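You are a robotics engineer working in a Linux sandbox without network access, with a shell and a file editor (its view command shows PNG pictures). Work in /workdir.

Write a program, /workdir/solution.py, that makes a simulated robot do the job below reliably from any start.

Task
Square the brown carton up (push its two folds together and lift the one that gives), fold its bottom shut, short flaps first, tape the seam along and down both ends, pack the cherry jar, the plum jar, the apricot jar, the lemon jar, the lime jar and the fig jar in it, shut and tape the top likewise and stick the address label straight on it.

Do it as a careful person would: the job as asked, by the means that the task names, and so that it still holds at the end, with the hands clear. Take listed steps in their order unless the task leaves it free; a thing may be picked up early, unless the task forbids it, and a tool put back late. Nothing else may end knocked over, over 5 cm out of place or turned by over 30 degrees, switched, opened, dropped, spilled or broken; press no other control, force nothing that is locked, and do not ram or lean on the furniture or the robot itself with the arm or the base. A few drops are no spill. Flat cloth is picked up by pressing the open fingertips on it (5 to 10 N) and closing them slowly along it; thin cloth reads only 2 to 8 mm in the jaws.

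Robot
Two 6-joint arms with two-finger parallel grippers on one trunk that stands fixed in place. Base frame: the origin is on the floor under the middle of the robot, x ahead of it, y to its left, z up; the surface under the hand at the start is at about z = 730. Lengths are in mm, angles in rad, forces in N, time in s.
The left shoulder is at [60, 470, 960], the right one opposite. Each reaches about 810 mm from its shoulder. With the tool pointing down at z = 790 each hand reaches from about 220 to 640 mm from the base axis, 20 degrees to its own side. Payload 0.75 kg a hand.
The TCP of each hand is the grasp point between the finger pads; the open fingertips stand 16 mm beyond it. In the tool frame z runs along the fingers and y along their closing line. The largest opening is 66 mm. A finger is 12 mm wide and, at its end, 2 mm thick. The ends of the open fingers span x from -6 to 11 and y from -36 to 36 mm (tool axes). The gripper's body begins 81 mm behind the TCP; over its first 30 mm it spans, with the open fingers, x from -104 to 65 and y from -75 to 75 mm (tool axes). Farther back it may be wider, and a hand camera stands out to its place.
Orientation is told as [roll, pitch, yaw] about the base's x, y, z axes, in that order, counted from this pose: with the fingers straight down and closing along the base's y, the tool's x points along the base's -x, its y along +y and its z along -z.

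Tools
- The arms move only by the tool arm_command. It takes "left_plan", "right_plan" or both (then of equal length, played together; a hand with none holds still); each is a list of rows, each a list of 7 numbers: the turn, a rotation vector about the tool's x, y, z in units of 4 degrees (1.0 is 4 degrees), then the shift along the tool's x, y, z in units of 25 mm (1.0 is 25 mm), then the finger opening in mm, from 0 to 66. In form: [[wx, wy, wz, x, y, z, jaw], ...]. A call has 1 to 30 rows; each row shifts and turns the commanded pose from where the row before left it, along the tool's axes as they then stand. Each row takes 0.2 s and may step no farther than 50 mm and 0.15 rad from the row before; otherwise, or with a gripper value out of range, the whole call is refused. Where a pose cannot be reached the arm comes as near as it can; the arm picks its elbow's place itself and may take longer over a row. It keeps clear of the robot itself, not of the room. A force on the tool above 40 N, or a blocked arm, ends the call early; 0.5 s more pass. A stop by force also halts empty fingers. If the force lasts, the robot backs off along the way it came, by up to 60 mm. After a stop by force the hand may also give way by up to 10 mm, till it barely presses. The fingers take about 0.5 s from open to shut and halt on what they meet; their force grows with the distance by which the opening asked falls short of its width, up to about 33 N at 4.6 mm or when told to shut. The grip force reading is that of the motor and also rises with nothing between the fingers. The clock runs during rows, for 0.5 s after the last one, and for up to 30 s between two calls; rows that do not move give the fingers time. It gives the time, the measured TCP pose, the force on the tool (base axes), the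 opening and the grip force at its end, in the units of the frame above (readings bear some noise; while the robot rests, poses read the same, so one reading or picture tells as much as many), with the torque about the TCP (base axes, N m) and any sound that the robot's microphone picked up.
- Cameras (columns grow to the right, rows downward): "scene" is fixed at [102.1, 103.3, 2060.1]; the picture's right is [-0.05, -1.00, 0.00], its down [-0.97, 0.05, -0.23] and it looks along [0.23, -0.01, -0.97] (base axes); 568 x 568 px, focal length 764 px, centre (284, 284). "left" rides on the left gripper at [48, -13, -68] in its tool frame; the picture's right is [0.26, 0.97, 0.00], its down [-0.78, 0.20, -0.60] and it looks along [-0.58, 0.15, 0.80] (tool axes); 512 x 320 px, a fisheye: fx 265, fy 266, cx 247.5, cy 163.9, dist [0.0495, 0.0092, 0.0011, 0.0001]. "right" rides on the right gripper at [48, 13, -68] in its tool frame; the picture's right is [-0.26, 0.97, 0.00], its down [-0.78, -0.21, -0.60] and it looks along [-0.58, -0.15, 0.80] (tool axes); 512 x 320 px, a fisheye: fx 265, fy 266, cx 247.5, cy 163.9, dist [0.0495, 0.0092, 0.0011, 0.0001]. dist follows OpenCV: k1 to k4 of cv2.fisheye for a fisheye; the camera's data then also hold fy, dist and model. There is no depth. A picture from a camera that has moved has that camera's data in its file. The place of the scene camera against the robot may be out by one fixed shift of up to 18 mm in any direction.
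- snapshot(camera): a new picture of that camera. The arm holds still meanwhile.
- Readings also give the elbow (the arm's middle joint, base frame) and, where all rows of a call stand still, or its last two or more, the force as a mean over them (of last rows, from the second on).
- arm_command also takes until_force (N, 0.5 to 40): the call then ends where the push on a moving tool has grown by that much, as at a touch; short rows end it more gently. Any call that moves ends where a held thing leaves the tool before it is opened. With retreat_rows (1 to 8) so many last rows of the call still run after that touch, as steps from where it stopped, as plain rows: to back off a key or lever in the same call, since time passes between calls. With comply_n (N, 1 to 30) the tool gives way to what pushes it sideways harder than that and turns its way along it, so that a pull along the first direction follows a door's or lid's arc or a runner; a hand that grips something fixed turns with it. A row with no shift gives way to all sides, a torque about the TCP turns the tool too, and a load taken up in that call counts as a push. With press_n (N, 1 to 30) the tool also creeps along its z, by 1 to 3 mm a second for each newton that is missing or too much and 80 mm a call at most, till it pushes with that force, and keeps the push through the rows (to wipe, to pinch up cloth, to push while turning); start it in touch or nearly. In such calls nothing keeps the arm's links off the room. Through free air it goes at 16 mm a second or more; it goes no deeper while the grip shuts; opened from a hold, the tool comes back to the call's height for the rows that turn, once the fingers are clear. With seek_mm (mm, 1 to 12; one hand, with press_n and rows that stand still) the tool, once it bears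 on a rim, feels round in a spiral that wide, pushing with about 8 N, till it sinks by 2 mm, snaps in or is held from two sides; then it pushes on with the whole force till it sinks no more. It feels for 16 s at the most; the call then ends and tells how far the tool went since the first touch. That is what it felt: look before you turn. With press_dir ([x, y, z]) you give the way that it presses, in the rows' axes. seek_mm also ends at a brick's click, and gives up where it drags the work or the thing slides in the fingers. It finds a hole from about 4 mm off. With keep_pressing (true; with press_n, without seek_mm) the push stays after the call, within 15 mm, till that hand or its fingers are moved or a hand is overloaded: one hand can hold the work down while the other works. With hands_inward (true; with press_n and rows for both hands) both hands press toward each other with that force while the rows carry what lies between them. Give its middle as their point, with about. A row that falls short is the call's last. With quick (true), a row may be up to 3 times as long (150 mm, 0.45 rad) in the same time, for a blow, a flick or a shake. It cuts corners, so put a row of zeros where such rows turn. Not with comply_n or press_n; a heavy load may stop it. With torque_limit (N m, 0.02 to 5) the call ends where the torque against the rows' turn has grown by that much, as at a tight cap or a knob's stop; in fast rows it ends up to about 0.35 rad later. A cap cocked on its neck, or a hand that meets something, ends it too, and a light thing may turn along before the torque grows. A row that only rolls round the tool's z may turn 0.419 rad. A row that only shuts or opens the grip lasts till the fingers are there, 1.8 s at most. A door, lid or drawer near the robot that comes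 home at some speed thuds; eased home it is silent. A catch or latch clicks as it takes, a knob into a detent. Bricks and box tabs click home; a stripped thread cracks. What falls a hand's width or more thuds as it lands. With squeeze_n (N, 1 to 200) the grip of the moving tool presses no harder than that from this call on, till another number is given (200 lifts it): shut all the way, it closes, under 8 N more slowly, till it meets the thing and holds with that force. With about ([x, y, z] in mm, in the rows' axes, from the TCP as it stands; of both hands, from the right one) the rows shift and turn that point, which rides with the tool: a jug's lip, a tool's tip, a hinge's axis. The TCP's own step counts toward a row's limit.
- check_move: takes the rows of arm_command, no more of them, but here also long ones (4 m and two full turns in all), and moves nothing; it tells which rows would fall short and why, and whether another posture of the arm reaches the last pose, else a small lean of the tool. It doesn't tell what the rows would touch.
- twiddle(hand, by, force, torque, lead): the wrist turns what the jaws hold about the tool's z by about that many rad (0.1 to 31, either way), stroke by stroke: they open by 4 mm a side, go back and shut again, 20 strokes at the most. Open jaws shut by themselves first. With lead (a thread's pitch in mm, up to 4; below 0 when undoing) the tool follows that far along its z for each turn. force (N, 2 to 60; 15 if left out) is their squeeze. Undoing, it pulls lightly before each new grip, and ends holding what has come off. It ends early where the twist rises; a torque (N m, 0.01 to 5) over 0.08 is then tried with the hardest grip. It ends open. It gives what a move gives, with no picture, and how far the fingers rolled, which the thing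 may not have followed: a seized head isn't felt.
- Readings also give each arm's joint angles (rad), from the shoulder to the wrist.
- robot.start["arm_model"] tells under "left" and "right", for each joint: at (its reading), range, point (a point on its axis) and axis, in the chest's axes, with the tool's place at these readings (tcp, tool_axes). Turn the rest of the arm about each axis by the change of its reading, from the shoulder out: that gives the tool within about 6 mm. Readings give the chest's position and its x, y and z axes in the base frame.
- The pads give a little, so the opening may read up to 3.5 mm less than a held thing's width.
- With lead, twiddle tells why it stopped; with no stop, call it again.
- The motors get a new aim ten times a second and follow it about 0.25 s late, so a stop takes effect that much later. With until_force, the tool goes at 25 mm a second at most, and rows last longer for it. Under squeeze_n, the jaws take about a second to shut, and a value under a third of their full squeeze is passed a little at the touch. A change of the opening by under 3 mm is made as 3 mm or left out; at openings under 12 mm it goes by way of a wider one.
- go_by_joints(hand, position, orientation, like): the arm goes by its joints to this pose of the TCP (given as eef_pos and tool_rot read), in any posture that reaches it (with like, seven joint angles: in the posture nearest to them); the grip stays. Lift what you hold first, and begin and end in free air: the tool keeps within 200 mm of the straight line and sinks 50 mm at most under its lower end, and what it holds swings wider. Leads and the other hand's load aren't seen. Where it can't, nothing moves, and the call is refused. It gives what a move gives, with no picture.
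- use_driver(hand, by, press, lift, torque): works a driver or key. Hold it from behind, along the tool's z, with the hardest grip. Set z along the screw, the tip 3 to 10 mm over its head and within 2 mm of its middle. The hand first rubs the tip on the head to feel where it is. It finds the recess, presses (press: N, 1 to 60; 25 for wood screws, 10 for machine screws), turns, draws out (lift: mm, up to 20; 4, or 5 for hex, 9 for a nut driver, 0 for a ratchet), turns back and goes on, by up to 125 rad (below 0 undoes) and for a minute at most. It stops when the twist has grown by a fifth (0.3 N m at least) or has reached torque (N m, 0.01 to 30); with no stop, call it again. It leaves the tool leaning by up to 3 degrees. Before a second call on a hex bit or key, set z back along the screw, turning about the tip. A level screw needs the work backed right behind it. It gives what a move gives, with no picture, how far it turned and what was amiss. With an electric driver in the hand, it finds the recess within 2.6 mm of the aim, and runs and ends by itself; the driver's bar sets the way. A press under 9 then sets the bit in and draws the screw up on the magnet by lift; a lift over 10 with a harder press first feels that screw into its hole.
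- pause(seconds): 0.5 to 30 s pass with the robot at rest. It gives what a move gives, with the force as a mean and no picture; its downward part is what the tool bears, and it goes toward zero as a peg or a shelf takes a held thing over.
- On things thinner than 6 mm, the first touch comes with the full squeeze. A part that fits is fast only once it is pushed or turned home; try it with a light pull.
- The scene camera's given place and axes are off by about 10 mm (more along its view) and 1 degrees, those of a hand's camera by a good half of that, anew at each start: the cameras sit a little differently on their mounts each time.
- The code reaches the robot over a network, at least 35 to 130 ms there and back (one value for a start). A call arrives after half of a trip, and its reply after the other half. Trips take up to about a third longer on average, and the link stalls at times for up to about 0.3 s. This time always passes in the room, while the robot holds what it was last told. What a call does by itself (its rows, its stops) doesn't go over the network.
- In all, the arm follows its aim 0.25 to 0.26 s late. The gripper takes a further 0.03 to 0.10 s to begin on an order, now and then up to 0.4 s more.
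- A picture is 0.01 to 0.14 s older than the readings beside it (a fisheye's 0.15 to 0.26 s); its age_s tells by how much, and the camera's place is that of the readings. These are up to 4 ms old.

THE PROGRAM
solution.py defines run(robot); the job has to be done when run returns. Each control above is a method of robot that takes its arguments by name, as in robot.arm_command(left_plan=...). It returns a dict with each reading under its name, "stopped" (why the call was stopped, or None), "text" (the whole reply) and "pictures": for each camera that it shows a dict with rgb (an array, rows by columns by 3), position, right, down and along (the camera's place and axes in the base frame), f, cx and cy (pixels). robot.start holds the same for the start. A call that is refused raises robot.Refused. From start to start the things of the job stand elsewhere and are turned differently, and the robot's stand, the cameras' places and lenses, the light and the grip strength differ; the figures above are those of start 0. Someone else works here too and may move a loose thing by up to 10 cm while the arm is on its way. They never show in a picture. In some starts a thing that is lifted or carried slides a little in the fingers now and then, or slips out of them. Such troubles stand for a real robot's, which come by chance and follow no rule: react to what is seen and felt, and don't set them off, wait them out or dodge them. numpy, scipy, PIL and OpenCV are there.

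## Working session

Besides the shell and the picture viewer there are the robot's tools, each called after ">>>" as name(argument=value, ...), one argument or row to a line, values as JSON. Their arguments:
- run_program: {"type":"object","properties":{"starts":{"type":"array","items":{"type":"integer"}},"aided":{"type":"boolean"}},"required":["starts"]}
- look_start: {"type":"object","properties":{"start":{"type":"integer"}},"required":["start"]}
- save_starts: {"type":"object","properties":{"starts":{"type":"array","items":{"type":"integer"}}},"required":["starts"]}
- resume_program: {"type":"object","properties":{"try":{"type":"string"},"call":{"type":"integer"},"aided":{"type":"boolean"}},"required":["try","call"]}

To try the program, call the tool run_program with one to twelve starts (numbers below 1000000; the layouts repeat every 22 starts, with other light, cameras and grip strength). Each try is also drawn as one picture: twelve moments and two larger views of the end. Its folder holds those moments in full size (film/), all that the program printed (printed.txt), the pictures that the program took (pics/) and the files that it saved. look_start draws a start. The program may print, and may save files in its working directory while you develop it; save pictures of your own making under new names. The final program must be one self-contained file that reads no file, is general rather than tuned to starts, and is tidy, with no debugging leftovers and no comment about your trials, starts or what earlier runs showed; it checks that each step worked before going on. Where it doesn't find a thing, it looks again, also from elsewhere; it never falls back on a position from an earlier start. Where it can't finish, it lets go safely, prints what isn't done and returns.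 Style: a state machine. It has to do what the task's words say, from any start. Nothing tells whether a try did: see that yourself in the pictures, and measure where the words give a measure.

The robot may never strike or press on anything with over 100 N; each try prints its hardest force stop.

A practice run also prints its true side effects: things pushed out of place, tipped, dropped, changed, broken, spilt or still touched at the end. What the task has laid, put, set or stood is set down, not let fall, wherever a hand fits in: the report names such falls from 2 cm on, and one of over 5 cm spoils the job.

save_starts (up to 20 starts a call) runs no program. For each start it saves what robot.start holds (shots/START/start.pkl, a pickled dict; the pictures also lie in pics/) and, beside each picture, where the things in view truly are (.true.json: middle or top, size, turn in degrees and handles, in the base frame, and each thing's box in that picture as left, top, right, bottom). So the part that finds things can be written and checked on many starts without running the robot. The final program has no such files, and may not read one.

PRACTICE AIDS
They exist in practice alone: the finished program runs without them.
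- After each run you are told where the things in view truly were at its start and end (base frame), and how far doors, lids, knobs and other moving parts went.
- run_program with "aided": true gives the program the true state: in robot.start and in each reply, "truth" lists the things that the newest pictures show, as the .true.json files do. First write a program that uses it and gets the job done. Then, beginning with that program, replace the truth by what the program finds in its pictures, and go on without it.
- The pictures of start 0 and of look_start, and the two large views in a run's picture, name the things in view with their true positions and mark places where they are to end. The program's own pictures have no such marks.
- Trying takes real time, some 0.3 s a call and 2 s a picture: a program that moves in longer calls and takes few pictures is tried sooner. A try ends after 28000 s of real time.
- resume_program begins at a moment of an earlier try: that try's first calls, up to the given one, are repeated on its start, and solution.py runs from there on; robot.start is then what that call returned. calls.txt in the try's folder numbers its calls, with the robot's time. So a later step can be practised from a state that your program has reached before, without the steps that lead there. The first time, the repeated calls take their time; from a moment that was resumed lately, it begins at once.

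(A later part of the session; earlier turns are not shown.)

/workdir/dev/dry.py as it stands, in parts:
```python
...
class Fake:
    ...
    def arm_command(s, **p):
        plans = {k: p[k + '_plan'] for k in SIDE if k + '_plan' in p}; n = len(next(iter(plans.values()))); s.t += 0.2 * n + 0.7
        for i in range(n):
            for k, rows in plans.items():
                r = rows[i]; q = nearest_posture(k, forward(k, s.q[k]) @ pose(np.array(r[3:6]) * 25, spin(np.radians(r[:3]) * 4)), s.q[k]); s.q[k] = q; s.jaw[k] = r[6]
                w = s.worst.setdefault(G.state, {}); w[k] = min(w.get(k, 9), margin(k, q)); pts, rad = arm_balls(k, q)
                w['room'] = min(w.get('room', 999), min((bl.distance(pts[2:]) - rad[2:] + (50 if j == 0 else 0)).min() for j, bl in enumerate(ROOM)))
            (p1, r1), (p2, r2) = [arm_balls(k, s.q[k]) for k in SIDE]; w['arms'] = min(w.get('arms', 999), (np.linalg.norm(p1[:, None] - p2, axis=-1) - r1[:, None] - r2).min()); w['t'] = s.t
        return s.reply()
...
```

```bash
cd /workdir; sed -i 's/enumerate(ROOM)/enumerate((TABLE_TOP, STAND, LEAFLET, WALL))/' dev/dry.py; cat src/f_job.py | sed -n 1,520p
```

```text
# ---------------------------------------------------------------- the job

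SURVEY = {'left': [(0.3, 0.7, 0.8, 0.1, 1.8, -1.3), (0.6, 0.9, 0.6, 1.0, 1.6, 0.7), (0.8, 0.1, 2.1, 1.5, 0.5, 0.0),
                   (1.1, 0.3, 1.7, -0.2, 0.6, -0.9), (1.4, 0.8, 0.8, -0.6, 1.6, 0.2)],
          'right': [(1.5, 0.8, 0.9, -1.1, 1.7, -1.4), (1.3, 0.5, 1.4, -0.6, 1.8, 0.1), (1.0, -0.1, 2.3, -1.0, 0.5, -0.7),
                    (0.6, 0.0, 2.0, 1.1, 0.5, 0.0), (0.4, 0.5, 1.2, 0.2, 1.6, -1.2)]}
FLAT_PLACE = pose([392, 135, TABLE + 2.6], turn(Z, -12))  # the middle of the flat carton where both arms can square it
OPENED_PLACE = pose([384, 156, TABLE], turn(Z, -12))
FOLD_PLACE = (350, 115, 48)  # x, y and yaw at which both arms can fold the flaps of the standing carton
TAPE_PLACE, DRAG = (337, 45, 37), (7, 6, 3)  # dragged by a flap, the carton stays that much behind the hand
FLIP_PLACE = (385, 90, 12)
PACK_PLACE = (344, 2, 44)
SHUT_PLACE = (365, 42, 38)
OPEN_CARTON = Standing(*PACK_PLACE, 0, -44, -44, -44, -44, rim=UPRIGHT, slack=8)
SWEEP = [vec(x, y, LID_LEVEL) for x, y in ((460, 590), (520, 300), (520, 0), (500, -250), (300, -200), (300, 300))]
TRIES = {'make_room': 16, 'slide': 8, 'square': 8, 'crease': 5, 'draw_near': 8, 'spread': 6, 'pack': 24, 'recover': 12,
         'return_jar': 6, 'fetch_gun': 6, 'return_gun': 6}


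def near_place(p, *places, room=52):
    """Whether a jar at p stands too near to the standing carton at one of the places."""
    offsets = [np.abs((p - (x, y, 0)) @ turn(Z, yaw))[:2] for x, y, yaw in places]
    return any(np.linalg.norm(np.maximum(offset - (LONG / 2, SHORT / 2), 0)) < room for offset in offsets)


def in_the_way(p, flat):
    """Whether a jar at p stands where the carton or the hands will have to be, with the flat carton's middle at flat."""
    for t in (0, 0.3, 0.6, 1):
        a, b, _ = apply(inv(blend(flat, FLAT_PLACE, t)), p)
        if abs(a) < 160 and abs(b) < 209 or t == 1 and abs(a) < 50 and abs(b) < 285:
            return True
    return near_place(p, FOLD_PLACE, TAPE_PLACE, FLIP_PLACE, PACK_PLACE)


JAR_IN_HAND = vec(2, 0, 4)
# Places in the carton: along, across and the floor's height; then the hand's heading and lean that keep it off the walls.
SLOTS = [(0, 29, 3, 232, -6), (0, -29, 3, 52, -6), (64, 33, 7, 224, -14), (64, -33, 7, 136, -14), (-64, 33, 7, -44, -14), (-64, -33, 7, 44, -14)]


def jar_hold(lid, yaw, lean):
    """The pose in which a hand holds a jar by its top, leaning toward the heading yaw."""
    R = aim(leaning(level(yaw), lean), level(yaw + 90))
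    return pose(lid - 9 * Z - R @ JAR_IN_HAND, R)


def jar_paths(lid, lean, blocks):
    """The clear ways down to a jar's place with the hand leaning so."""
    holds = [jar_hold(lid, yaw, lean) for yaw in range(0, 360, 15)]
    paths = [[shifted(backed(T, 40), 55 * Z), shifted(backed(T, 40), 25 * Z), backed(T, 30), T] for T in holds]
    return [path for path in paths if is_clear(path, blocks)]


def slot_paths(carton, side, slot):
    """The ways down to a place in the carton; the hand may come leaning, for more reach."""
    u, v, floor, yaw, lean = slot
    lid = apply(carton.T, [u, v, 0]) * (1, 1, 0) + (LID_LEVEL + floor + 1) * Z
    T, axis = jar_hold(lid, carton.yaw + yaw, lean), cross(lid - shoulder(side), Z)
    return [[shifted(about(lid, axis, tilt) @ T, 175 * Z), shifted(about(lid, axis, tilt / 3) @ T, 115 * Z), shifted(T, 60 * Z), T]
            for tilt in (0, 12, 24)]


# The stages of squaring: the carton's opening, how far each hand is inside its fold, the hands' leans,
# how far each is up the slanting wall, and how far the left one is off the table.
SQUARING = [(32, 3, 3, (32, 30), 0, 148, 5), (55, 3, 3, (42, 38), 0, 146, 8), (70, 1, 3, (52, 45), 12, 143, 8),
            (84, -2, -2, (62, 45), 42, 141), (100, 0, 0, (68, 45), 55, 140), (120, 0, 0, (70, 45), 60, 140)]


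class Folds:
    """The hands at the two folds of the lying carton.

    On the table each leans such that the edge of its inner fingertip is as high as the middle of its fold.
    """

    def __init__(self, carton, gap):
        self.carton, self.gap, self.raised = carton, gap, dict.fromkeys(SIDE, 0)
        self.edges = {'left': vec(0, -2, 16), 'right': vec(0, gap / 2 + 2, 16)}

    def hands(self, opening, left_in, right_in, leans=(30, 28), left_up=0, right_up=150, lift=0, tilt=0):
        frame = blend(self.carton.T, OPENED_PLACE, np.clip((opening - max(self.carton.opening, 30)) / 45, 0, 1))
        wall = vec(0, -cos(opening), sin(opening))
        left = (105 - left_in) * Y + left_up * wall + (2 + lift) * Z
        right = apply(about(left, X, -tilt), (right_in - 105) * Y + right_up * wall + (self.gap + 4) * sin(28) * Z)
        return {side: frame @ pose(point + self.raised[side] * Z, turn(X, -SIDE[side] * lean) @ DOWN) @ pose(-self.edges[side])
                for side, point, lean in zip(SIDE, (left, right), leans)}

    def squeeze(self, left, right):
        return {'left': -left * self.carton.T[:3, 1], 'right': right * self.carton.T[:3, 1]}

    def span(self, rig):
        return np.linalg.norm(np.subtract(*[apply(rig[side].at, edge) for side, edge in self.edges.items()]))


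class Job:
    """The state machine. Each state is a method that does one step, checks it, and gives the name of the next state."""

    def __init__(self, robot):
        self.rig, self.visits = Traveller(robot), Counter()
        self.scene = self.carton = self.label = None
        self.jars, self.packed = {}, {}  # the lids on the table, and those in the carton in its frame
        self.seams, self.sealed, self.gun_dropped, self.laid = 0, False, False, False
        self.carried = self.gun_home = self.gun_grip = self.label_hand = None

    def work(self):
        state = 'survey'
        while state != 'done':
            self.visits[state, self.seams] += 1
            self.tries = self.visits[state, self.seams] - 1
            if self.tries >= TRIES.get(state, 4):
                return self.give_up(state)
            try:
                state = self.step(state)
            except (Trouble, ValueError) as trouble:
                print(f'{state}: {trouble}')
                state = 'recover'
        print('The carton is packed, taped and labelled.')

    def step(self, state):
        return getattr(self, state)()

    def next_state(self):
        """What is to be done next, going by how the carton was last seen."""
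        carton = self.carton
        if isinstance(carton, Lying):
            return 'stand' if carton.opening > 64 else 'square' if carton.opening > 8 else 'make_room'
        short, long = carton.flaps[::2], carton.flaps[1::2]
        if self.sealed:
            return 'fetch_gun'
        if self.seams == 2:
            return 'fetch_label'
        if self.seams == 1 and not carton.upright:
            return 'flip'
        if carton.upright and (self.jars or max(short) < 68) and not carton.stands_at(PACK_PLACE, 25, 10):
            return 'draw_near'
        if carton.upright and self.jars:
            return 'spread' if max(carton.flaps) > -26 else 'pack'
        if min(long) > 20 or carton.upright and long[0] > 25:
            return 'fetch_gun' if min(long) > 42 else 'press_long'
        if min(short) < 68:
            return 'crease' if min(short) < 11 and not carton.upright else 'fold_short'
        if carton.upright:
            return 'fold_over' if long[0] > -22 and carton.stands_at(SHUT_PLACE, 20, 7) else 'raise_long'
        return 'fold_long' if long[1] < 20 else 'fold_last'

    def recover(self):
        """Draw both hands back from what they touch, put back what they carry, and look."""
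        rig = self.rig
        rig.call('pause', seconds=1.0)
        for side, arm in rig.arms.items():
            if len(rig.loads[side]) and arm.gap < 12:
                self.gun_dropped |= self.gun_grip is not None
                rig.loads[side], self.carried, self.gun_grip = (), None, None
            if apart(arm.sent, arm.told)[0] > 50:
                arm.restart()
            holding = len(rig.loads[side]) or self.label_hand and self.label_hand[0] == side
            arm.goal, arm.trim, arm.bearing = arm.q, np.zeros(6), np.zeros(3)
            with suppress(Stopped):
                rig.play({side: [arm.goal]}, None if holding else min(arm.gap + 14, 66), NO_PUSH, hold=1)
        for side, arm in rig.arms.items():
            if side == 'left' and self.gun_grip is not None:
                rig.back_off(side, 20 * Z + 15 * unit((apply(arm.at, self.gun_grip[:3, 3]) - self.carton.T[:3, 3]) * (1, 1, 0)))
            elif np.abs(arm.q - PARK).max() > 0.2:
                rig.back_off(side, 50 * Z if arm.at[2, 2] < -0.93 else -75 * arm.at[:3, 2])
        if self.carried or self.label_hand or self.gun_grip is not None:
            return 'return_jar' if self.carried else 'lay_label' if self.label_hand else 'return_gun'
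        if self.sealed and not self.gun_dropped:
            return 'check_tape'
        if self.label is None or self.laid:
            return 'smooth_label' if self.laid else 'survey'
        self.look(self.carton, *self.carton.hinges)
        return self.next_state()

    def give_up(self, state):
        rig = self.rig
        for side, arm in rig.arms.items():
            try:
                if len(rig.loads[side]):
                    rig.call('arm_command', until_force=12, **{side + '_plan': [[0, 0, 0, *(-0.5 * arm.told[2, :3]).tolist(), 0]] * 30})
                    arm.restart()
                    rig.grip(side, 66, hold=2)
                    rig.loads[side] = ()
                    rig.back_off(side, 30 * Z)
                rig.park(side)
            except Trouble as trouble:
                print(f'The {side} hand stays where it is: {trouble}')
        missing = ['tape the bottom'] * (self.seams < 1) + [f'pack the {name} jar' for name in JARS if name not in self.packed]
        print(f"Stopped at '{state}'. Not done: " + ', '.join(missing + ['tape the top'] * (self.seams < 2) + ['stick the label on']))

    # ------------------------------------------------------------ looking

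    def survey(self):
        """Calibrate the arms and the cameras on the jars' lids, and find the things."""
        rig = self.rig
        for side in SIDE:
            rig.go_by_joints(side, PARK)
        pictures = [rig.picture('scene')]
        for left, right in zip(SURVEY['left'], SURVEY['right']):
            rig.travel(66, left=vec(*left) + 0.07 * self.tries, right=vec(*right) + 0.07 * self.tries)
            pictures += [rig.picture(side) for side in SIDE]
        rig.park()
        self.jars = calibrate(rig, pictures)
        for arm in rig.arms.values():
            arm.goal = arm.q
        self.look(spot_carton(pictures, Lying(*FLAT_PLACE[:2, 3], 0, 2)))
        for name in JARS:
            if name not in self.jars:
                self.jars[name] = self.find_jar(name)
        self.find_label()
        return self.next_state()

    def glance(self):
        self.rig.park()
        self.scene = self.rig.picture('scene')
        return self.scene

    def expect(self, carton):
        self.carton = carton
        self.rig.blocks['carton'] = carton.block()

    def lids(self):
        return {**self.jars, **{name: apply(self.carton.T, p) for name, p in self.packed.items()}}

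    def look(self, expected, *hinges):
        """Find the carton with all three cameras: as expected but for some hinges, or else anywhere, or as it was before."""
        before = self.carton or expected
        self.expect(expected)
        pictures = [*self.rig.peek(middle_of(expected)), self.glance()]
        clutter = [lid + JAR_SHAPE for name, lid in self.lids().items() if name in self.jars or min(expected.flaps) < 0]
        fits = [fit_carton(pictures, expected, hinges, clutter)]
        if fits[0][1] < 0.8:
            fits += [fit_carton(pictures, spot_carton(pictures, guess), guess.hinges, clutter) for guess in (expected, before)]
        carton, agreement = max(fits, key=lambda fit: fit[1])
        self.note(f'agreement {[round(float(fit[1]), 2) for fit in fits]}')
        if agreement < 0.62:
            raise Trouble('the carton does not look as it should')
        self.expect(carton)
        return pictures

    def search(self, spot, thing, targets):
        """Spot a thing in the hands' pictures of one of the targets; None among them stands for the scene camera's picture."""
        for target in targets:
            for picture in [self.glance()] if target is None else self.rig.peek(target):
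                found = spot(picture)
                if found is not None:
                    self.rig.park()
                    return found
        raise Trouble(f'the {thing} is not to be seen')

    def find_label(self):
        self.label = self.search(spot_label, 'label', [None, *([] if self.label is None else [self.label[:3, 3]]), *SWEEP[::-1]])
        self.rig.blocks['feeder'] = feeder_blocks(self.label)[0]

    # ------------------------------------------------------------ handling jars

    def spot_jar(self, picture, name):
        """Where a picture shows a jar: at its old place or, if it has been moved, where no other one is known to be."""
        old, others = self.jars.get(name), [p for other, p in self.lids().items() if other != name]
        lid = old is not None and trace_lid(picture, old)
        if lid and lid_misfit(lid[1], name) < 1.5:
            return lid[0]
        strays = [(lid_misfit(colour, name) + (0 if old is None else np.linalg.norm(p - old) / 300), p) for p, colour in find_lids(picture)
                  if lid_misfit(colour, name) < 1 and all(np.linalg.norm(p - known) > 25 for known in others)]
        return min(strays, key=lambda stray: stray[0], default=(0, None))[1]

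    def find_jar(self, name):
        return self.search(lambda picture: self.spot_jar(picture, name), f'{name} jar', [self.jars.get(name, SWEEP[2]), *SWEEP, None])

    def obstacles(self, name, carton=None):
        """What a hand must keep off when it takes the named jar."""
        jars = [Block(pose(p - 40 * Z), [0, 0, 20], JAR_RADIUS + 2) for other, p in self.jars.items() if other != name]
        return [*(carton or self.carton).parts, *feeder_blocks(self.label), *jars]

    def holds(self, lid, blocks):
        """The hands and leans with which a jar can be taken from a place."""
        ways = [(lean, jar_paths(lid, lean, blocks)) for lean in (12, -14, 28, -28, 42, -42)]
        for least in (0.2, 0.07):
            holds = [(side, lean) for lean, paths in ways for side in ('right', 'left') if self.rig.can(side, paths, least)]
            if holds:
                return holds
        return []

    def stays_in_reach(self, lid):
        """Whether a jar can still be taken from a place when the carton stands open."""
        return bool(self.holds(lid, [*OPEN_CARTON.parts, *feeder_blocks(self.label)]))

    def follow_jars(self):
        """Take a closer look at each jar that the scene camera no longer sees in its old place."""
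        for name, old in self.jars.items():
            place = self.spot_jar(self.scene, name)
            if place is not None and 8 < np.linalg.norm(place - old) < 150:
                self.jars[name] = self.find_jar(name)

    def go_over_jar(self, name, side, lean):
        """Bring a hand over a jar and make sure that it is still there. Gives the hand's way down, or None."""
        rig, old = self.rig, self.jars[name]
        rig.park(other(side))
        path, = rig.begin(66, **{side: jar_paths(old, lean, self.obstacles(name))})
        rig.move(**{side: path[1]}, mm=20)
        seen = self.spot_jar(rig.picture(side), name)
        self.jars[name] = self.find_jar(name) if seen is None else seen
        shift = self.jars[name] - old
        if np.linalg.norm(shift) > 12:
            return None
        if seen is None:
            rig.begin(66, **{side: [path]})
            rig.move(**{side: path[1]}, mm=20)
        return [shifted(T, shift) for T in path]

    def take_jar(self, name, side, lean):
        """Lift a jar; False if it turns out to stand elsewhere."""
        rig, path = self.rig, self.go_over_jar(name, side, lean)
        if path is None:
            return False
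        rig.move(**{side: path[2:]}, mm=16, hold=1)
        self.note('at jar')
        rig.grip(side, 0, hold=2)
        rig.loads[side], self.carried = [[0, 0, 17, 30]], (side, path)
        rig.move(**{side: path[-2::-1]}, mm=20)
        self.note('lifted')
        if rig[side].gap < 38:
            raise Trouble(f'the {name} jar is not in the hand')
        return True

    def set_jar(self, side, path, jaw):
        rig = self.rig
        rig.move(**{side: path[1:-1]}, mm=20)
        rig.settle(side, within=2.5)
        rig.move(**{side: path[-1]}, mm=12, hold=1)
        self.note('jar down')
        held = rig[side].gap > 38
        rig.grip(side, jaw, hold=1)
        rig.loads[side], self.carried = (), None
        rig.move(**{side: path[-2::-1]}, mm=22)
        if not held:
            raise Trouble('the jar has slipped out of the hand')

    def return_jar(self):
        side, path = self.carried
        self.rig.park(other(side))
        self.set_jar(side, *self.rig.begin(**{side: [path]}), jaw=62)
        self.look(self.carton)
        return self.next_state()

    def move_jar(self, name, *wishes):
        """Stand a jar on the nearest free spot that meets the first wish that can be met; False if there is none."""
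        rig, blocks = self.rig, self.obstacles(name)
        holds = self.holds(self.jars[name], blocks)
        spots = sorted((spot for spot in bare_spots(self.scene) if all(np.linalg.norm(spot - p) > (25 if other == name else 70) for other, p in self.jars.items())),
                       key=lambda spot: np.linalg.norm(spot - self.jars[name]))
        for spot in (spot for wish in wishes for spot in spots if holds and wish(spot)):
            for side, lean in holds:
                paths = jar_paths(spot, lean, blocks)
                if rig.can(side, paths, 0.2):
                    if self.take_jar(name, side, lean):
                        self.set_jar(side, *rig.begin(**{side: paths}), jaw=62)
                        self.jars[name] = spot
                    return True
        return False

    def clear_away(self, hinders):
        """Move one jar that hinders, or that would be out of reach for packing; False if none can or need be moved."""
        self.follow_jars()
        for name, p in sorted(self.jars.items(), key=lambda jar: jar[1][1]):
            if hinders(p) or not self.stays_in_reach(p):
                wishes = [lambda spot: not hinders(spot) and self.way_to_pack(name, spot, OPEN_CARTON, SLOTS[2:]),
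                          lambda spot: not hinders(spot) and self.stays_in_reach(spot),
                          lambda spot: hinders(p) and not hinders(spot)]
                if self.move_jar(name, *wishes):
                    self.glance()
                    return True
        return False

    def make_room(self):
        flat = self.carton.middle
        if self.clear_away(lambda p: in_the_way(p, flat)):
            return 'make_room'
        distance, angle = apart(flat, FLAT_PLACE)
        return 'square' if distance < 22 and angle < 7 else 'slide'

    # ------------------------------------------------------------ setting the carton up

    def slide_paths(self, side, spot, goal):
        """A hand's ways as it presses on the flat carton, so far left of its middle, and takes it to the goal."""
        s, paths = SIDE[side], []
        for swing, lean in product((0, -30, 30), (5, 18, 30)):
            press = tip([0, spot, 8 - s], turn(Z, swing) @ aim(leaning(-s * Y, lean), -X))
            path = [blend(self.carton.middle, goal, t) @ press for t in (0, 0.5, 1)]
            paths.append([shifted(path[0], 60 * Z), *path, shifted(path[-1], 50 * Z)])
        return self.rig.prefer(side, paths)

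    def slide(self):
        """Bring the flat carton to where it is squared. Where not both hands reach, the left one first drags it by its leading side."""
        rig, flat, goal = self.rig, self.carton.middle, FLAT_PLACE
        choices = {side: self.slide_paths(side, 135 * s, goal) for side, s in SIDE.items()}
        if not all(rig.can(side, paths, 0.15) for side, paths in choices.items()):
            goal = blend(flat, FLAT_PLACE, 0.65)
            choices = {'left': self.slide_paths('left', math.copysign(60, (inv(flat) @ goal)[1, 3]), goal)}
        paths = dict(zip(choices, rig.begin(50, **choices)))
        rig.move(**{side: shifted(path[1], 6 * Z) for side, path in paths.items()}, mm=18)
        rig.move(**{side: [path[1]] * 2 for side, path in paths.items()}, push=-7 * Z)
        self.note('pressed')
        rig.move(**{side: path[2:4] for side, path in paths.items()}, mm=12, deg=3, hold=1)
        self.note('slid')
        rig.move(**{side: path[4] for side, path in paths.items()}, mm=20, push=NO_PUSH)
        self.look(Lying(*apply(goal, 75 * Y)[:2], heading(goal[:3, 0]), 2))
        return self.next_state()

    def square(self):
        """Push the folds together, lift the one that gives, and bend the walls well past square so that they stay."""
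        rig, folds = self.rig, Folds(self.carton, (12, 10, 14)[self.tries % 3])
        stages = [stage for stage in SQUARING if stage[0] > self.carton.opening + 4]
        outside = folds.hands(0, -14, -12) if self.carton.opening < 8 else folds.hands(self.carton.opening, -18, -18, stages[0][3], 0, 146, 8)
        rig.begin({'left': 0, 'right': folds.gap},
                  **{side: [[shifted(T, 60 * Z), T, *[folds.hands(*stage)[side] for stage in stages]]] for side, T in outside.items()})
        rig.move(**{side: shifted(T, 6 * Z) for side, T in outside.items()}, mm=15, hold=1)
        if self.carton.opening < 8:
            self.buckle(folds)
        for stage in stages:
            rig.move(**folds.hands(*stage), mm=9, deg=4, push=folds.squeeze(11, 11) if stage[0] < 60 else NO_PUSH)
            self.note(f'{stage[0]} {folds.span(rig):.0f}')
        left, right, across = rig['left'].aimed, rig['right'].aimed, OPENED_PLACE[:3, 1]
        rig.move(left=[shifted(left, 22 * across + 10 * Z), shifted(left, 90 * across + 110 * Z)], mm=25)
        rig.move(right=shifted(right, 30 * across - 35 * Z), mm=8, hold=10)
        self.note('135')
        rig.move(right=[shifted(right, b * across + z * Z) for b, z in ((20, -5), (-10, 30), (-50, 70), (-100, 110))], mm=10)
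        self.look(Lying(*OPENED_PLACE[:2, 3], heading(OPENED_PLACE[:3, 0]), 88), *Lying.hinges)
        return self.next_state()

    def buckle(self, folds):
        """The flat carton gives only to a push between its two layers, so the hands first feel for the table."""
        rig = self.rig
        left_depth, right_depth = rig.touch_down(*SIDE)
        folds.raised.update(left=7.5 - left_depth, right=6 - right_depth)
        self.note('down')
        rig.move(left=[folds.hands(0, -14, -12, lift=3)['left'], folds.hands(0, -7, -12)['left']], mm=8, hold=1)
        rig.settle('left', within=0.8)
        self.note('near')
        rig.move(left=folds.hands(0, 20, -12)['left'], mm=5, hold=1)
        self.note('touch')
        rig.move(**{side: [T] * 3 for side, T in folds.hands(0, 16, -12).items()}, push=folds.squeeze(14, 10))
        flat = folds.span(rig)
        self.note(f'squeezed {flat:.0f}')
        rig.move(**folds.hands(0, 16, -12, tilt=11), mm=12, hold=1)
        self.note(f'lifted {folds.span(rig):.0f}')
        for force, lift in ((19, 2.5), (22, 4.5), (25, 6.5)):
            if flat - folds.span(rig) < 10:
                rig.move(left=[folds.hands(0, 24, -12, lift=lift)['left']] * 3, push=folds.squeeze(force, 0), hold=1)
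                self.note(f'pushed {force} {folds.span(rig):.0f}')
        if flat - folds.span(rig) < 10:
            rig.move(**{side: [T] * 2 for side, T in folds.hands(0, 8, -12, lift=2).items()}, mm=6, push=NO_PUSH)
            raise Trouble('the carton does not give')

    def stand(self):
        """Take the upper bottom flap and stand the carton on its top end."""
        rig, lying = self.rig, self.carton
        start, yaw = lying.middle[:3, 3], lying.values[2]

        def hand(t):
            a = 90 * t
            middle = start + (FOLD_PLACE - start) * t * t
            middle[2] = TABLE + 76 * cos(a) + 131 * sin(a) + 22 * min(1, 3 * t)
            tube = pose(middle, turn(Z, yaw + (FOLD_PLACE[2] - 90 - yaw) * t * t) @ turn(Y, a))
            pitch = turn(Y, 19 - 17 * t)
            return tube @ pose([-113, lying.slope[1] / 2, 74.5], aim(pitch @ level(-8), pitch @ Z))

        path = [hand(t) for t in np.linspace(0, 1, 13)]
        path[0], path[1] = shifted(path[0], 13 * Z), shifted(path[1], 5 * Z)
        rig.begin(45, left=[[backed(path[0], 45), *path]])
        rig.move(left=path[0], mm=15, hold=1)
        self.pinch('left')
        rig.move(left=path[1:], mm=18, deg=4)
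        self.note('turned')
        rig.move(left=shifted(path[-1], -24 * Z), mm=8, hold=1)
        self.note('set')
        rig.grip('left', 45, hold=1)
        rig.move(left=shifted(path[-1], 30 * Z) @ pose(0 * Z, turn(X, -18)), mm=20)
        self.look(Standing(*FOLD_PLACE, 0, 0, 0, 0, 0, rim=BOTTOM_UP))
        return self.next_state()

    def pinch(self, side, least=0.6):
        self.rig.grip(side, 0, hold=2)
        self.note(f'pinched {self.rig[side].gap}')
        if self.rig[side].gap < least:
            raise Trouble(f'the {side} fingers have shut on nothing')

    # ------------------------------------------------------------ folding an end shut

    def flap_paths(self, i, place, angles):
        carton = self.carton
        flaps = [carton.flap(i), *[(carton if carton.upright else place).flap(i, a) for a in (carton.flaps[i], *angles)], place.flap(i)]
        path = [flap @ pose(60 * Z, DOWN) for flap in flaps]
        return either_roll([backed(path[0], 55), *path, backed(path[-1], 55)])

    def bend_flap(self, i, place, angles=(), side='left'):
        """Take a flap by its edge, and bend it through the angles while the carton goes to its place."""
        rig = self.rig
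        path, = rig.begin(40, **{side: self.flap_paths(i, place, angles)})
        rig.move(**{side: path[1]}, mm=20, hold=1)
        self.pinch(side)
        rig.move(**{side: path[2:-1]}, mm=12, deg=4, hold=1)
        rig.grip(side, 40, hold=1)
        rig.move(**{side: path[-1]}, mm=25)
        self.look(place, 4 + i)
        return self.next_state()

    def crease(self):
        """Bend a short flap in between the long ones, where it keeps the carton square."""
        carton = self.carton
        i = next(i for i in SHORT_FLAPS if carton.flaps[i] < 11)
        return self.bend_flap(i, Standing(*FOLD_PLACE, carton.skew / 2, *carton.flaps, rim=BOTTOM_UP).folded({i: 21}), (16, 32, 48, 35))

    def fingertip(self, i, angle, lean, along=0.0, out=47.0):
        """The pose in which shut fingers bear on the outside of a flap that is at this angle, so far along and out from its hinge."""
        inward = -self.carton.flap(i, 0)[:3, 1]
        return tip(apply(self.carton.flap(i, angle), [along, 0, out]), aim(leaning(inward, lean), cross(Z, inward)))

    def push_paths(self, side, i, start, last, rest, leans, along=0.0):
        """A fingertip's ways as it comes down outside a flap, pushes it in, lets it come back gently and leaves it."""
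        angles, paths = (*np.linspace(max(start - 25, -35), last, 10), *np.linspace(last, rest - 22, 5)), []
```

```bash
cd /workdir; cat src/f_job.py | sed -n 520,990p
```

```text
        angles, paths = (*np.linspace(max(start - 25, -35), last, 10), *np.linspace(last, rest - 22, 5)), []
        hinge = self.carton.flap(i, 0)
        sideways = math.copysign(1, cross(hinge[:3, 1], Z) @ (shoulder(side) - hinge[:3, 3]))
        for steeper, swing in ((0, 0), (10, 0), (20, 0), (10, 15), (20, 15), (20, 28), (30, 28)):
            path = [self.fingertip(i, a, np.interp(last - a, (10, 45), leans[::-1]) - steeper, along) for a in angles]
            path = [about(apply(T, 16 * Z), hinge[:3, 1], sideways * swing) @ T for T in path]
            outside = shifted(path[0], max(FLAP * sin(-start) - 10, 0) * hinge[:3, 1])
            paths.append([shifted(outside, 50 * Z), outside, *path, shifted(path[-1], 80 * Z)])
        return self.rig.prefer(side, paths)

    def push_pair(self, flaps, last, rest, leans):
        """Push two opposite flaps in at once, so that the carton stays put."""
        rig = self.rig
        left, right = rig.begin(0, **{side: self.push_paths(side, i, self.carton.flaps[i], last, rest, leans) for side, i in zip(SIDE, flaps)})
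        for part, mm, rows in ((slice(1, 2), 20, 0), (slice(2, 12), 10, 15), (slice(12, 17), 7, 0), (slice(17, 18), 25, 0)):
            rig.move(left=left[part], right=right[part], mm=mm, hold=rows)
            self.note('pair')
        self.look(self.carton.folded(dict.fromkeys(flaps, rest)), *[4 + i for i in flaps])
        return self.next_state()

    def fold_short(self):
        """Bend the short flaps as far as they go, so that they stay nearly level."""
        return self.push_pair(SHORT_FLAPS, *((136, 78) if self.carton.upright else (150, 82)), (52, 30))

    def raise_long(self):
        return self.bend_flap(1, self.carton.moved(SHUT_PLACE).folded({1: -2}), (-25, -8, 12, 12, -2))

    def fold_over(self):
        """Fold the top's first long flap over the short ones, which the jars keep from being bent far enough to stay level.

        The right hand takes it loosely and so deep that its inner fingertip holds the near short flap down.
        """
        rig, carton = self.rig, self.carton
        stages = [*((a, 0) for a in np.linspace(carton.flaps[1] / 2, 48, 6)), (41, 4)]
        roll = [carton.flap(1, a) @ tip([-46, out, 5], aim(leaning(X, 53), Y)) for a, out in stages]
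        hold = [self.fingertip(0, a, 25, 10, 33) for a in (45, 110)]
        above = shifted(hold[1], 115 * Z - 10 * carton.u)
        roll, = rig.begin(40, right=either_roll([shifted(backed(roll[0], 70), 12 * Z), shifted(roll[0], 20 * Z), *roll, backed(roll[-1], 100)]))
        rig.move(right=roll[1:3], mm=12, hold=1)
        rig.grip('right', 10, hold=1)
        self.note('caged')
        rig.begin(0, left=[[above, *hold]])
        rig.move(left=hold, mm=15, hold=1)
        self.note('held')
        rig.move(right=roll[3:-2], mm=8, deg=3.5)
        self.note('48')
        rig.move(left=above, mm=20)
        push, = rig.begin(left=self.push_paths('left', 1, 34, 94, 51, (45, 45), 20))
        rig.move(left=push[1:6], mm=15)
        self.note('taken')
        rig.move(right=roll[-2], jaw=18, mm=4, hold=1)
        self.note('loose')
        rig.move(right=roll[-1], mm=15)
        self.note('out')
        rig.move(left=push[6:12], mm=8, hold=10)
        self.note('down')
        rig.move(left=push[12:17], mm=7)
        rig.move(left=push[17], mm=25)
        self.look(carton.folded({0: 87, 1: 50, 2: 87}), 5)
        return self.next_state()

    def roll_flap(self, i, angle):
        """The right hand's pose as it holds a long flap by its near end."""
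        end = 1 if i == 1 else -1
        return self.carton.flap(i, angle) @ pose([-88 * end, 0, 56], aim(leaning(end * X, 65), -end * Y))

    def fold_long(self):
        """Roll the first long flap in while the other hand keeps the far short flap out of its way."""
        rig, carton = self.rig, self.carton
        roll = [self.roll_flap(3, a) for a in np.linspace(carton.flaps[3], 55, 5)] + [self.roll_flap(3, 72)]
        hold = [self.fingertip(0, a, lean, -10, 53) for a, lean in ((60, 40), (100, 35))]
        rig.begin(40, right=[[backed(roll[0], 60), *roll]])
        rig.move(right=roll[0], mm=15, hold=1)
        self.pinch('right')
        rig.begin(0, left=[[shifted(hold[0], 70 * Z), *hold]])
        rig.move(left=hold, mm=15, hold=1)
        self.note('held')
        rig.move(right=roll[1:-1], mm=8, deg=3.5)
        self.note('55')
        rig.move(left=[shifted(hold[1], 25 * carton.u + 30 * Z), shifted(hold[1], 30 * carton.u + 30 * carton.v + 120 * Z)], mm=20)
        rig.park('left')
        rig.move(right=[roll[-1], self.roll_flap(3, 50)], mm=8, deg=4)
        self.expect(Standing(*np.add(TAPE_PLACE, DRAG), carton.skew, 85, carton.flaps[1], 85, 31, rim=carton.rim))
        rig.move(right=[self.roll_flap(3, 50), self.roll_flap(3, 43)], mm=12, deg=3, hold=1)
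        rig.grip('right', 25, hold=1)
        rig.move(right=backed(rig['right'].aimed, 60), mm=20)
        self.look(self.carton, 7)
        return self.next_state()

    def fold_last(self):
        rig, carton = self.rig, self.carton
        roll = [self.roll_flap(1, a) for a in (*np.linspace(carton.flaps[1], 72, 6), 38)]
        roll, = rig.begin(40, right=either_roll([backed(roll[0], 60), *roll, backed(roll[-1], 60)]))
        rig.move(right=roll[1], mm=15, hold=1)
        self.pinch('right')
        rig.move(right=roll[2:-1], mm=8, deg=4)
        rig.grip('right', 25, hold=1)
        rig.move(right=roll[-1], mm=20)
        self.look(carton.folded({1: 31}), 5)
        return self.next_state()

    def press_long(self):
        return self.push_pair(LONG_FLAPS, 98, 51, (45, 50))

    # ------------------------------------------------------------ taping

    def gun_path(self, gun):
        """From a view of the roll down to the handle; tilting so that the wrist stays bent, and askew where the forearm would be at its end."""
        for least, askew in product((0.15, 0.07), (0, 3, -3, 6, -6, 9, -9)):
            grasp = gun @ about(GUN_GRASP[:3, 3], Z, askew) @ GUN_GRASP
            path = [shifted(grasp @ pose(0 * Z, turn(Y, tilt)), height * Z - back * gun[:3, 0])
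                    for back, height, tilt in ((25, 155, 22), (18, 90, 14), (16, 40, 7), (0, 0, 0))]
            if self.rig.can('left', [path], least):
                return path
        raise Trouble('the tape gun is out of reach')

    def fetch_gun(self):
        rig = self.rig
        rough = self.search(spot_gun, 'tape gun', [None, *SWEEP[::-1]])
        rig.begin(56, left=[self.gun_path(rough)])
        gun = spot_gun(rig.picture('left'))
        self.note('gun', gun)
        if gun is None or apart(gun, rough)[0] > 30:
            raise Trouble('the tape gun has moved')
        path, = rig.begin(left=[self.gun_path(gun)])
        if self.gun_home is None or not self.gun_dropped and apart(self.gun_home[1][-1], path[-1])[0] > 35:
            self.gun_home = rig['left'].goal, path
        rig.move(left=path[1:-1], mm=16)
        rig.settle('left')
        rig.move(left=path[-1], mm=10, hold=1)
        self.note('at handle')
        if apart(rig['left'].at, path[-1])[0] > 14:
            raise Trouble('the hand does not get down to the handle')
        self.pinch('left', 15)
        self.gun_grip = gun_grip(42)
        rig.loads['left'] = gun_load(self.gun_grip)
        rig.move(left=path[-2::-1], mm=15, hold=3)
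        self.feel_gun()
        return 'return_gun' if self.sealed else 'aim_gun'

    def feel_gun(self):
        """See how the gun hangs in the hand; False if the picture does not tell."""
        rig = self.rig
        grip = held_gun(rig.picture('left'), forward('left', rig['left'].q), self.gun_grip)
        self.note('grip', grip)
        if rig['left'].gap < 15:
            raise Trouble('the tape gun has slipped out of the hand')
        if grip is not None:
            self.gun_grip, rig.loads['left'] = grip, gun_load(grip)
        return grip is not None

    def bar(self, u, v, height):
        """The pose in which the right fingers lie across the top of the carton."""
        return self.carton.T @ tip([u + 10, v, 8 + height], turn(Z, -15) @ aim(leaning(Y, 62), X))

    def roller(self, stage):
        """The left hand's pose and its push at a stage of the roller's way; the gun yields a little in the grip."""
        u, height, slant, along, up = stage
        force, back = vec(along, 0, up), -vec(cos(slant), 0, sin(slant))
        gun = pose([u, -SIDE_YIELD, height + LOW_SAG * (self.carton.upright and max(u, height) < 0)], aim(Y, cross(Y, back)))
        hand = gun @ inv(self.gun_grip)
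        torque = cross(gun[:3, 3] - hand[:3, 3], force)[1] / 1000
        return self.carton.T @ about(hand[:3, 3], Y, -GRIP_YIELD * torque) @ hand, -self.carton.T[:3, :3] @ force

    def aim_gun(self):
        self.rig.begin(left=[[self.roller(stage)[0] for part in ROLLER_WAY.values() for stage in part]])
        if not self.feel_gun() and not self.feel_gun():
            raise Trouble('the tape gun does not show in the hand')
        self.note('aimed')
        return 'hold_shut'

    def hold_shut(self):
        rig = self.rig
        path = [self.bar(50, 38, 85), self.bar(50, 38, 55), self.bar(50, 24, 0)]
        rig.begin(30, right=[path])
        rig.move(right=path[1], mm=20)
        rig.move(right=path[2], mm=8, push=-10 * Z)
        rig.move(right=[path[2]] * 3, push=-22 * Z, hold=1)
        self.note('held')
        shut, agreement = fit_carton([rig.picture('scene')], self.carton.folded({1: 90, 3: 90}), (), [lid + JAR_SHAPE for lid in self.jars.values()])
        self.note(f'refit {agreement:.2f} {np.round(shut.values[:4] - self.carton.values[:4], 1)}')
        if agreement < 0.62:
            raise Trouble('the flaps do not lie shut')
        self.expect(shut.folded(dict(enumerate(self.carton.flaps))))
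        return 'tape'

    def roll(self, stages, mm=7, hold=0):
        """Take the roller through the stages. Gives how often the tape was heard to rip off the roll, and to snap."""
        rig = self.rig
        rig.heard.clear()
        for stage in stages:
            hand, push = self.roller(stage)
            rig.move(left=between(rig['left'].aimed, hand, 4), push=push, mm=mm, deg=4, hold=hold)
            self.note(f'{stage[:2]} f{stage[3]:.0f} {dict(rig.heard)}')
        return rig.heard.copy()

    def poise(self, stages):
        """Bring the roller through free air to where it is to land."""
        self.roll(stages, 16)
        self.feel_gun()
        self.roll(stages[-1:], 16)
        self.rig.settle('left')

    def press_roller(self, stage, forces, sound):
        """At a stage on an end wall, press ever harder till the sound is heard. Gives the force at which it came, or None."""
        for force in forces:
            heard = self.roll([(*stage[:3], math.copysign(force, stage[3]), 0)], hold=2)
            if apart(self.rig['left'].at, self.rig['left'].aimed)[0] > 19:
                raise Trouble('the roller has come off the end wall')
            if heard[sound]:
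                return force
        return None

    def tape_wall(self, stages):
        """Roll along an end wall, where the gun yields in the grip by an unknown measure. Gives at how many stages the tape took, and the force."""
        found = [self.press_roller(stages[0], (6, 9, 12, 15), 'rip')]
        force = (found[0] or 12) + 3
        for stage in stages[1:]:
            found.append(self.press_roller(stage, range(force, min(force + 7, 22), 3), 'rip'))
            force = found[-1] or force
        return sum(map(bool, found)), force

    def tape(self):
        """Roll the tape up the near end, along the seam and down the far end, and cut it there."""
        rig, way = self.rig, ROLLER_WAY
        rig['left'].bearing = self.gun_grip[:3, 3]
        self.poise(way['to near end'])
        near, _ = self.tape_wall(way['near end'])
        self.poise(way['to top'])
        first = self.roll(way['first half'])
        rig.move(right=self.bar(50, 24, 18), mm=10, push=NO_PUSH)
        rig.move(right=[self.bar(50, -50, 18), self.bar(0, -50, 18)], mm=20)
        rig.move(right=self.bar(0, -50, 0), mm=6, push=-22 * Z, hold=1)
        second = self.roll(way['second half'])
        self.poise(way['to far end'])
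        far, force = self.tape_wall(way['far end'])
        cut = any(self.press_roller(stage, (force, force + 3), 'snap') for stage in way['cut'])
        self.roll(way['away'], 16)
        rig['left'].bearing = np.zeros(3)
        rig.move(right=self.bar(0, -50, 70), mm=15, push=NO_PUSH)
        rig.park('right')
        self.sealed = cut and min(near, first['rip'], second['rip'], far) >= 2 and not (first + second)['snap']
        self.note(f'heard {near} {dict(first)} {dict(second)} {far}')
        return 'return_gun'

    def return_gun(self):
        rig, (posture, path) = self.rig, self.gun_home
        rig.park('right')
        rig.travel(left=posture)
        rig.move(left=path[1], mm=15)
        rig.settle('left', within=2.5)
        with suppress(Stopped):
            rig.move(left=[path[2], shifted(path[3], 2 * Z)], mm=10, hold=1)
        self.note('down')
        if rig['left'].gap < 15:
            raise Trouble('the tape gun has slipped out of the hand')
        rig.grip('left', 56, hold=1)
        rig.loads['left'], self.gun_grip, self.gun_dropped = (), None, False
        rig.move(left=path[-2::-1], mm=25)
        return 'check_tape'

    def check_tape(self):
        self.look(self.carton.folded({1: 90, 3: 90}) if self.sealed else self.carton, 5, 7)
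        if self.sealed and min(self.carton.flaps[1::2]) > 78:
            self.seams += 1
        else:
            print('The tape has not taken all along the seam.')
        self.sealed = False
        return self.next_state()

    # ------------------------------------------------------------ turning the carton over and packing it

    def stroke(self, side, quarter, swing):
        """A hand's poses as it comes to a long wall, gives the carton a quarter turn toward itself and leaves it.

        The fingertips have a hold on the card only while they are nearly square to it.
        """
        s, start = SIDE[side], self.carton.values[:3]
        grip = vec(45, 0, -46) if quarter else vec(6, 0, 22)

        def hand(t, lift, half=78):
            a = 90 * (quarter + t)
            x, y, yaw = start + min(a / 90, 1) * (FLIP_PLACE - start)
            height = TABLE + 106 * sin(a) + (131 * cos(a) if a < 90 else -59 * cos(a))
            tube = pose([x, y, height + lift], turn(Z, yaw)) @ pose(-30 * sin(a) * X, turn(Y, -a))
            return tube @ pose(grip, turn(Y, 90 * (quarter + 1))) @ tip(half * s * Y, aim(leaning(-s * Y, 90 + swing * (1 - t) - 7 * t), s * X))

        return [hand(0, 50, 115), hand(0, 0, 98), hand(0, 0), hand(0, 20), *[hand(t, 25) for t in np.linspace(0.125, 1, 8)],
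                hand(1, 0 if quarter else 2), hand(1, 2, 98), hand(1, 50, 115)]

    def flip(self):
        """Press the long walls between both hands and turn the carton over, a quarter turn at a time."""
        rig = self.rig
        for quarter in (0, 1):
            left, right = rig.begin(48, **{side: rig.prefer(side, [self.stroke(side, quarter, swing) for swing in (0, 5, -5, 10, 15)], 0.07) for side in SIDE})
            squeeze = {side: 14 * path[2][:3, 2] for side, path in zip(SIDE, (left, right))}
            rig.move(left=left[1], right=right[1], mm=20)
            rig.move(left=left[2], right=right[2], mm=6)
            rig.move(left=[left[2]] * 3, right=[right[2]] * 3, push=squeeze, hold=1)
            self.note('squeezed')
            rig.move(left=left[3:8], right=right[3:8], mm=10, deg=5)
            self.note('turning')
            rig.move(left=left[8:12], right=right[8:12], mm=10, deg=5)
            self.note('turned')
            with suppress(Stopped):
                rig.move(left=left[12], right=right[12], mm=6, push={side: force / 3 for side, force in squeeze.items()}, hold=1)
            self.note('down')
            rig.move(left=left[13], right=right[13], mm=6, push=NO_PUSH)
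            rig.move(left=left[14], right=right[14], mm=20)
            self.note('off')
        self.look(Standing(*FLIP_PLACE, 0, 0, 0, 0, 0, rim=UPRIGHT))
        return self.next_state()

    def drag(self, place):
        """Drag the open carton to a place by one of its flaps. Gives the next state, or None if no hand can."""
        for i, side in ((1, 'left'), (3, 'right'), (0, 'left'), (2, 'right'), (2, 'left'), (0, 'right')):
            if self.rig.can(side, self.flap_paths(i, place, ()), 0.08):
                return self.bend_flap(i, place, (), side)
        return None

    def draw_near(self):
        """Bring the carton to where both hands reach into it."""
        if self.clear_away(lambda p: near_place(p, *np.linspace(self.carton.values[:3], PACK_PLACE, 3))):
            return 'draw_near'
        places = (self.carton.values[:3] * (1 - share) + share * vec(*PACK_PLACE) for share in (1, 0.5))
        return next(filter(None, (self.drag(self.carton.moved(place)) for place in places)), 'recover')

    def spread(self):
        """Bend two opposite top flaps outward, to make way for the hands."""
        rig, carton, paths = self.rig, self.carton, {}
        flaps = LONG_FLAPS if max(carton.flaps[1::2]) > -26 else SHORT_FLAPS
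        for side, i in zip(SIDE, flaps):
            outward = carton.flap(i, 0)[:3, 1]
            R = aim(leaning(-outward, 20), cross(Z, outward))
            angles = *np.linspace(carton.flaps[i] + 25, -90, 9), -65, -45, -28
            path = [tip(apply(carton.flap(i, a), np.interp(a, (-50, 25), (50, 64)) * Z), R) for a in angles]
            paths[side] = [[shifted(path[0], 50 * Z), *path, shifted(path[-1], 50 * Z)]]
        left, right = rig.begin(60, **paths)
        for part, mm, hold in ((slice(1, 2), 20, 0), (slice(2, 6), 9, 0), (slice(6, 10), 9, 3), (slice(10, 13), 9, 0), (slice(13, 14), 25, 0)):
            rig.move(left=left[part], right=right[part], mm=mm, hold=hold)
            self.note('spread')
        self.look(carton.folded(dict.fromkeys(flaps, -44)), *[4 + i for i in flaps])
        return self.next_state()

    def way_to_pack(self, name, lid, carton, slots):
        """A hand and one of the places in the carton for a jar that stands there, or None."""
        for lean in sorted({slot[-1] for slot in slots}, key=abs):
            paths = jar_paths(lid, lean, self.obstacles(name, carton))
            for side in (side for side in ('right', 'left') if self.rig.can(side, paths, 0.15)):
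                for slot in slots:
                    if slot[-1] == lean and self.rig.can(side, slot_paths(carton, side, slot), 0.08):
                        return side, slot
        return None

    def pack(self):
        """Pack the next jar that can be had, if need be by way of a handier spot."""
        self.follow_jars()
        carton = self.carton
        free = [slot for slot in SLOTS if all(np.linalg.norm(p[:2] - slot[:2]) > 45 for p in self.packed.values())]
        for name in (name for name in JARS if name in self.jars):
            way = self.way_to_pack(name, self.jars[name], carton, free)
            if way:
                side, slot = way
                if self.take_jar(name, side, slot[-1]):
                    self.set_jar(side, *self.rig.begin(**{side: slot_paths(carton, side, slot)}), jaw=55)
                    self.packed[name] = vec(*slot[:2], LID_LEVEL + slot[2] - carton.rim)
                    del self.jars[name]
            if way or self.move_jar(name, lambda spot: self.way_to_pack(name, spot, carton, free)):
                self.look(carton)
                return self.next_state()
        return 'uncover'

    def uncover(self):
        """Drag the open carton away from a jar that it keeps the hands from."""
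        name, lid = next(iter(self.jars.items()))
        shifts = product((0, -20, 40), (0, 45, -40, 85, 125, 165), (0, -25, 25))
        for place in PACK_PLACE + vec(*sorted(shifts, key=lambda shift: np.linalg.norm(np.multiply(shift, (1, 1, 3))))[1:]):
            if not any(near_place(p, *np.linspace(self.carton.values[:3], place, 3)[1:], room=35) for p in self.jars.values()):
                state = self.holds(lid, self.obstacles(name, self.carton.moved(place, slack=10))) and self.drag(self.carton.moved(place))
                if state:
                    return state
        raise Trouble(f'the {name} jar is out of reach')

    # ------------------------------------------------------------ the label

    @property
    def label_place(self):
        """Where the label belongs: lengthwise on the right-hand long flap."""
        return self.carton.T @ pose([0, -34, 1])

    def label_ways(self):
        """The ways to take the label and lay it on: how well the arm follows, the hand, and its hold."""
        blocks, ways = [self.carton.parts[0], feeder_blocks(self.label)[0], LEAFLET], []
        for side in SIDE:
            for hold in label_holds(side):
                paths = peel_path(self.label, hold), lay_path(self.label_place, hold)
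                if is_clear(paths[0], blocks, HAND_BALLS[2:]):
                    ways.append((min(self.rig.best(side, path) for path in paths), side, hold))
        return ways

    def fetch_label(self):
        rig = self.rig
        self.find_label()
        closer = [label for label in (trace_label(picture, self.label) for picture in rig.peek(self.label[:3, 3], 260)) if label is not None]
        self.label = blend(closer[0], closer[-1], 0.5) if closer else self.label
        self.note(f'label {len(closer)}', self.label)
        _, side, hold = max(self.label_ways(), key=lambda way: way[0])
        rig.park(other(side))
        path, = rig.begin(24, **{side: [peel_path(self.label, hold)]})
        rig.move(**{side: path[1]}, mm=20)
        rig.settle(side)
        rig.move(**{side: path[2]}, mm=8, hold=1)
        self.pinch(side, 0)
        self.label_hand = side, hold
        rig.move(**{side: path[3]}, mm=6)
        self.note('peeling')
        rig.move(**{side: path[4:]}, mm=8)
        self.note('peeled')
        return 'lay_label'

    def press_label(self, side, count):
        """Press on so many spots of the label, and stay on the last. The fingertips would drag the label if they slid. Gives the way off."""
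        rig = self.rig
        path, = rig.begin(40, **{side: rig.prefer(side, touch_paths(side, self.label_place))})
        for touch in path[1:count + 1]:
            lift = max((touch - rig[side].aimed)[2, 3] + 12, 0)
            rig.move(**{side: [shifted(rig[side].aimed, lift * Z), shifted(touch, 12 * Z)]}, mm=15, push=NO_PUSH)
            rig.move(**{side: [touch] * 2}, mm=6, push=-8 * Z, hold=1)
            self.note('pressed')
        return {side: [shifted(path[count], 20 * Z), path[-1]]}

    def on_feeder(self, picture):
        label = spot_label(picture)
        return label is not None and apart(label, self.label)[0] < 110

    def lay_label(self):
        """One hand lays the label down. The other presses it on, and holds it there while the first one lets go of its sticky end."""
        rig, (side, hold) = self.rig, self.label_hand
        rig.park(other(side))
        path, = rig.begin(**{side: [lay_path(self.label_place, hold)]})
        self.label_hand = None
        if self.on_feeder(rig.picture('scene')):
            raise Trouble('the label is still on its feeder')
        self.laid = True
        rig.move(**{side: path[1:-1]}, mm=8, hold=1)
        self.note('laid')
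        way_off = self.press_label(other(side), 4)
        rig.grip(side, 14, hold=1)
        rig.move(**{side: path[-1]}, mm=8)
        self.note('out')
        rig.move(**{side: shifted(backed(path[-1], 30), 50 * Z)}, mm=30)
        rig.move(**way_off, mm=30, push=NO_PUSH)
        return 'smooth_label'

    def smooth_label(self):
        self.rig.park('right')
        self.rig.move(**self.press_label('left', 6), mm=30, push=NO_PUSH)
        return 'check_label'

    def check_label(self):
        place = self.label_place
        traced = [trace_label(picture, place) for picture in (*self.rig.peek(place[:3, 3], 300), self.glance())]
        self.note(f'label {[None if label is None else np.round(apart(label, place), 1).tolist() for label in traced]}')
        if any(label is not None and apart(label, place)[1] < 8 for label in traced):
            return 'done'
        self.laid = not self.on_feeder(self.scene)
        raise Trouble('the label does not lie straight on the carton')


def run(robot):
    Job(robot).work()
```

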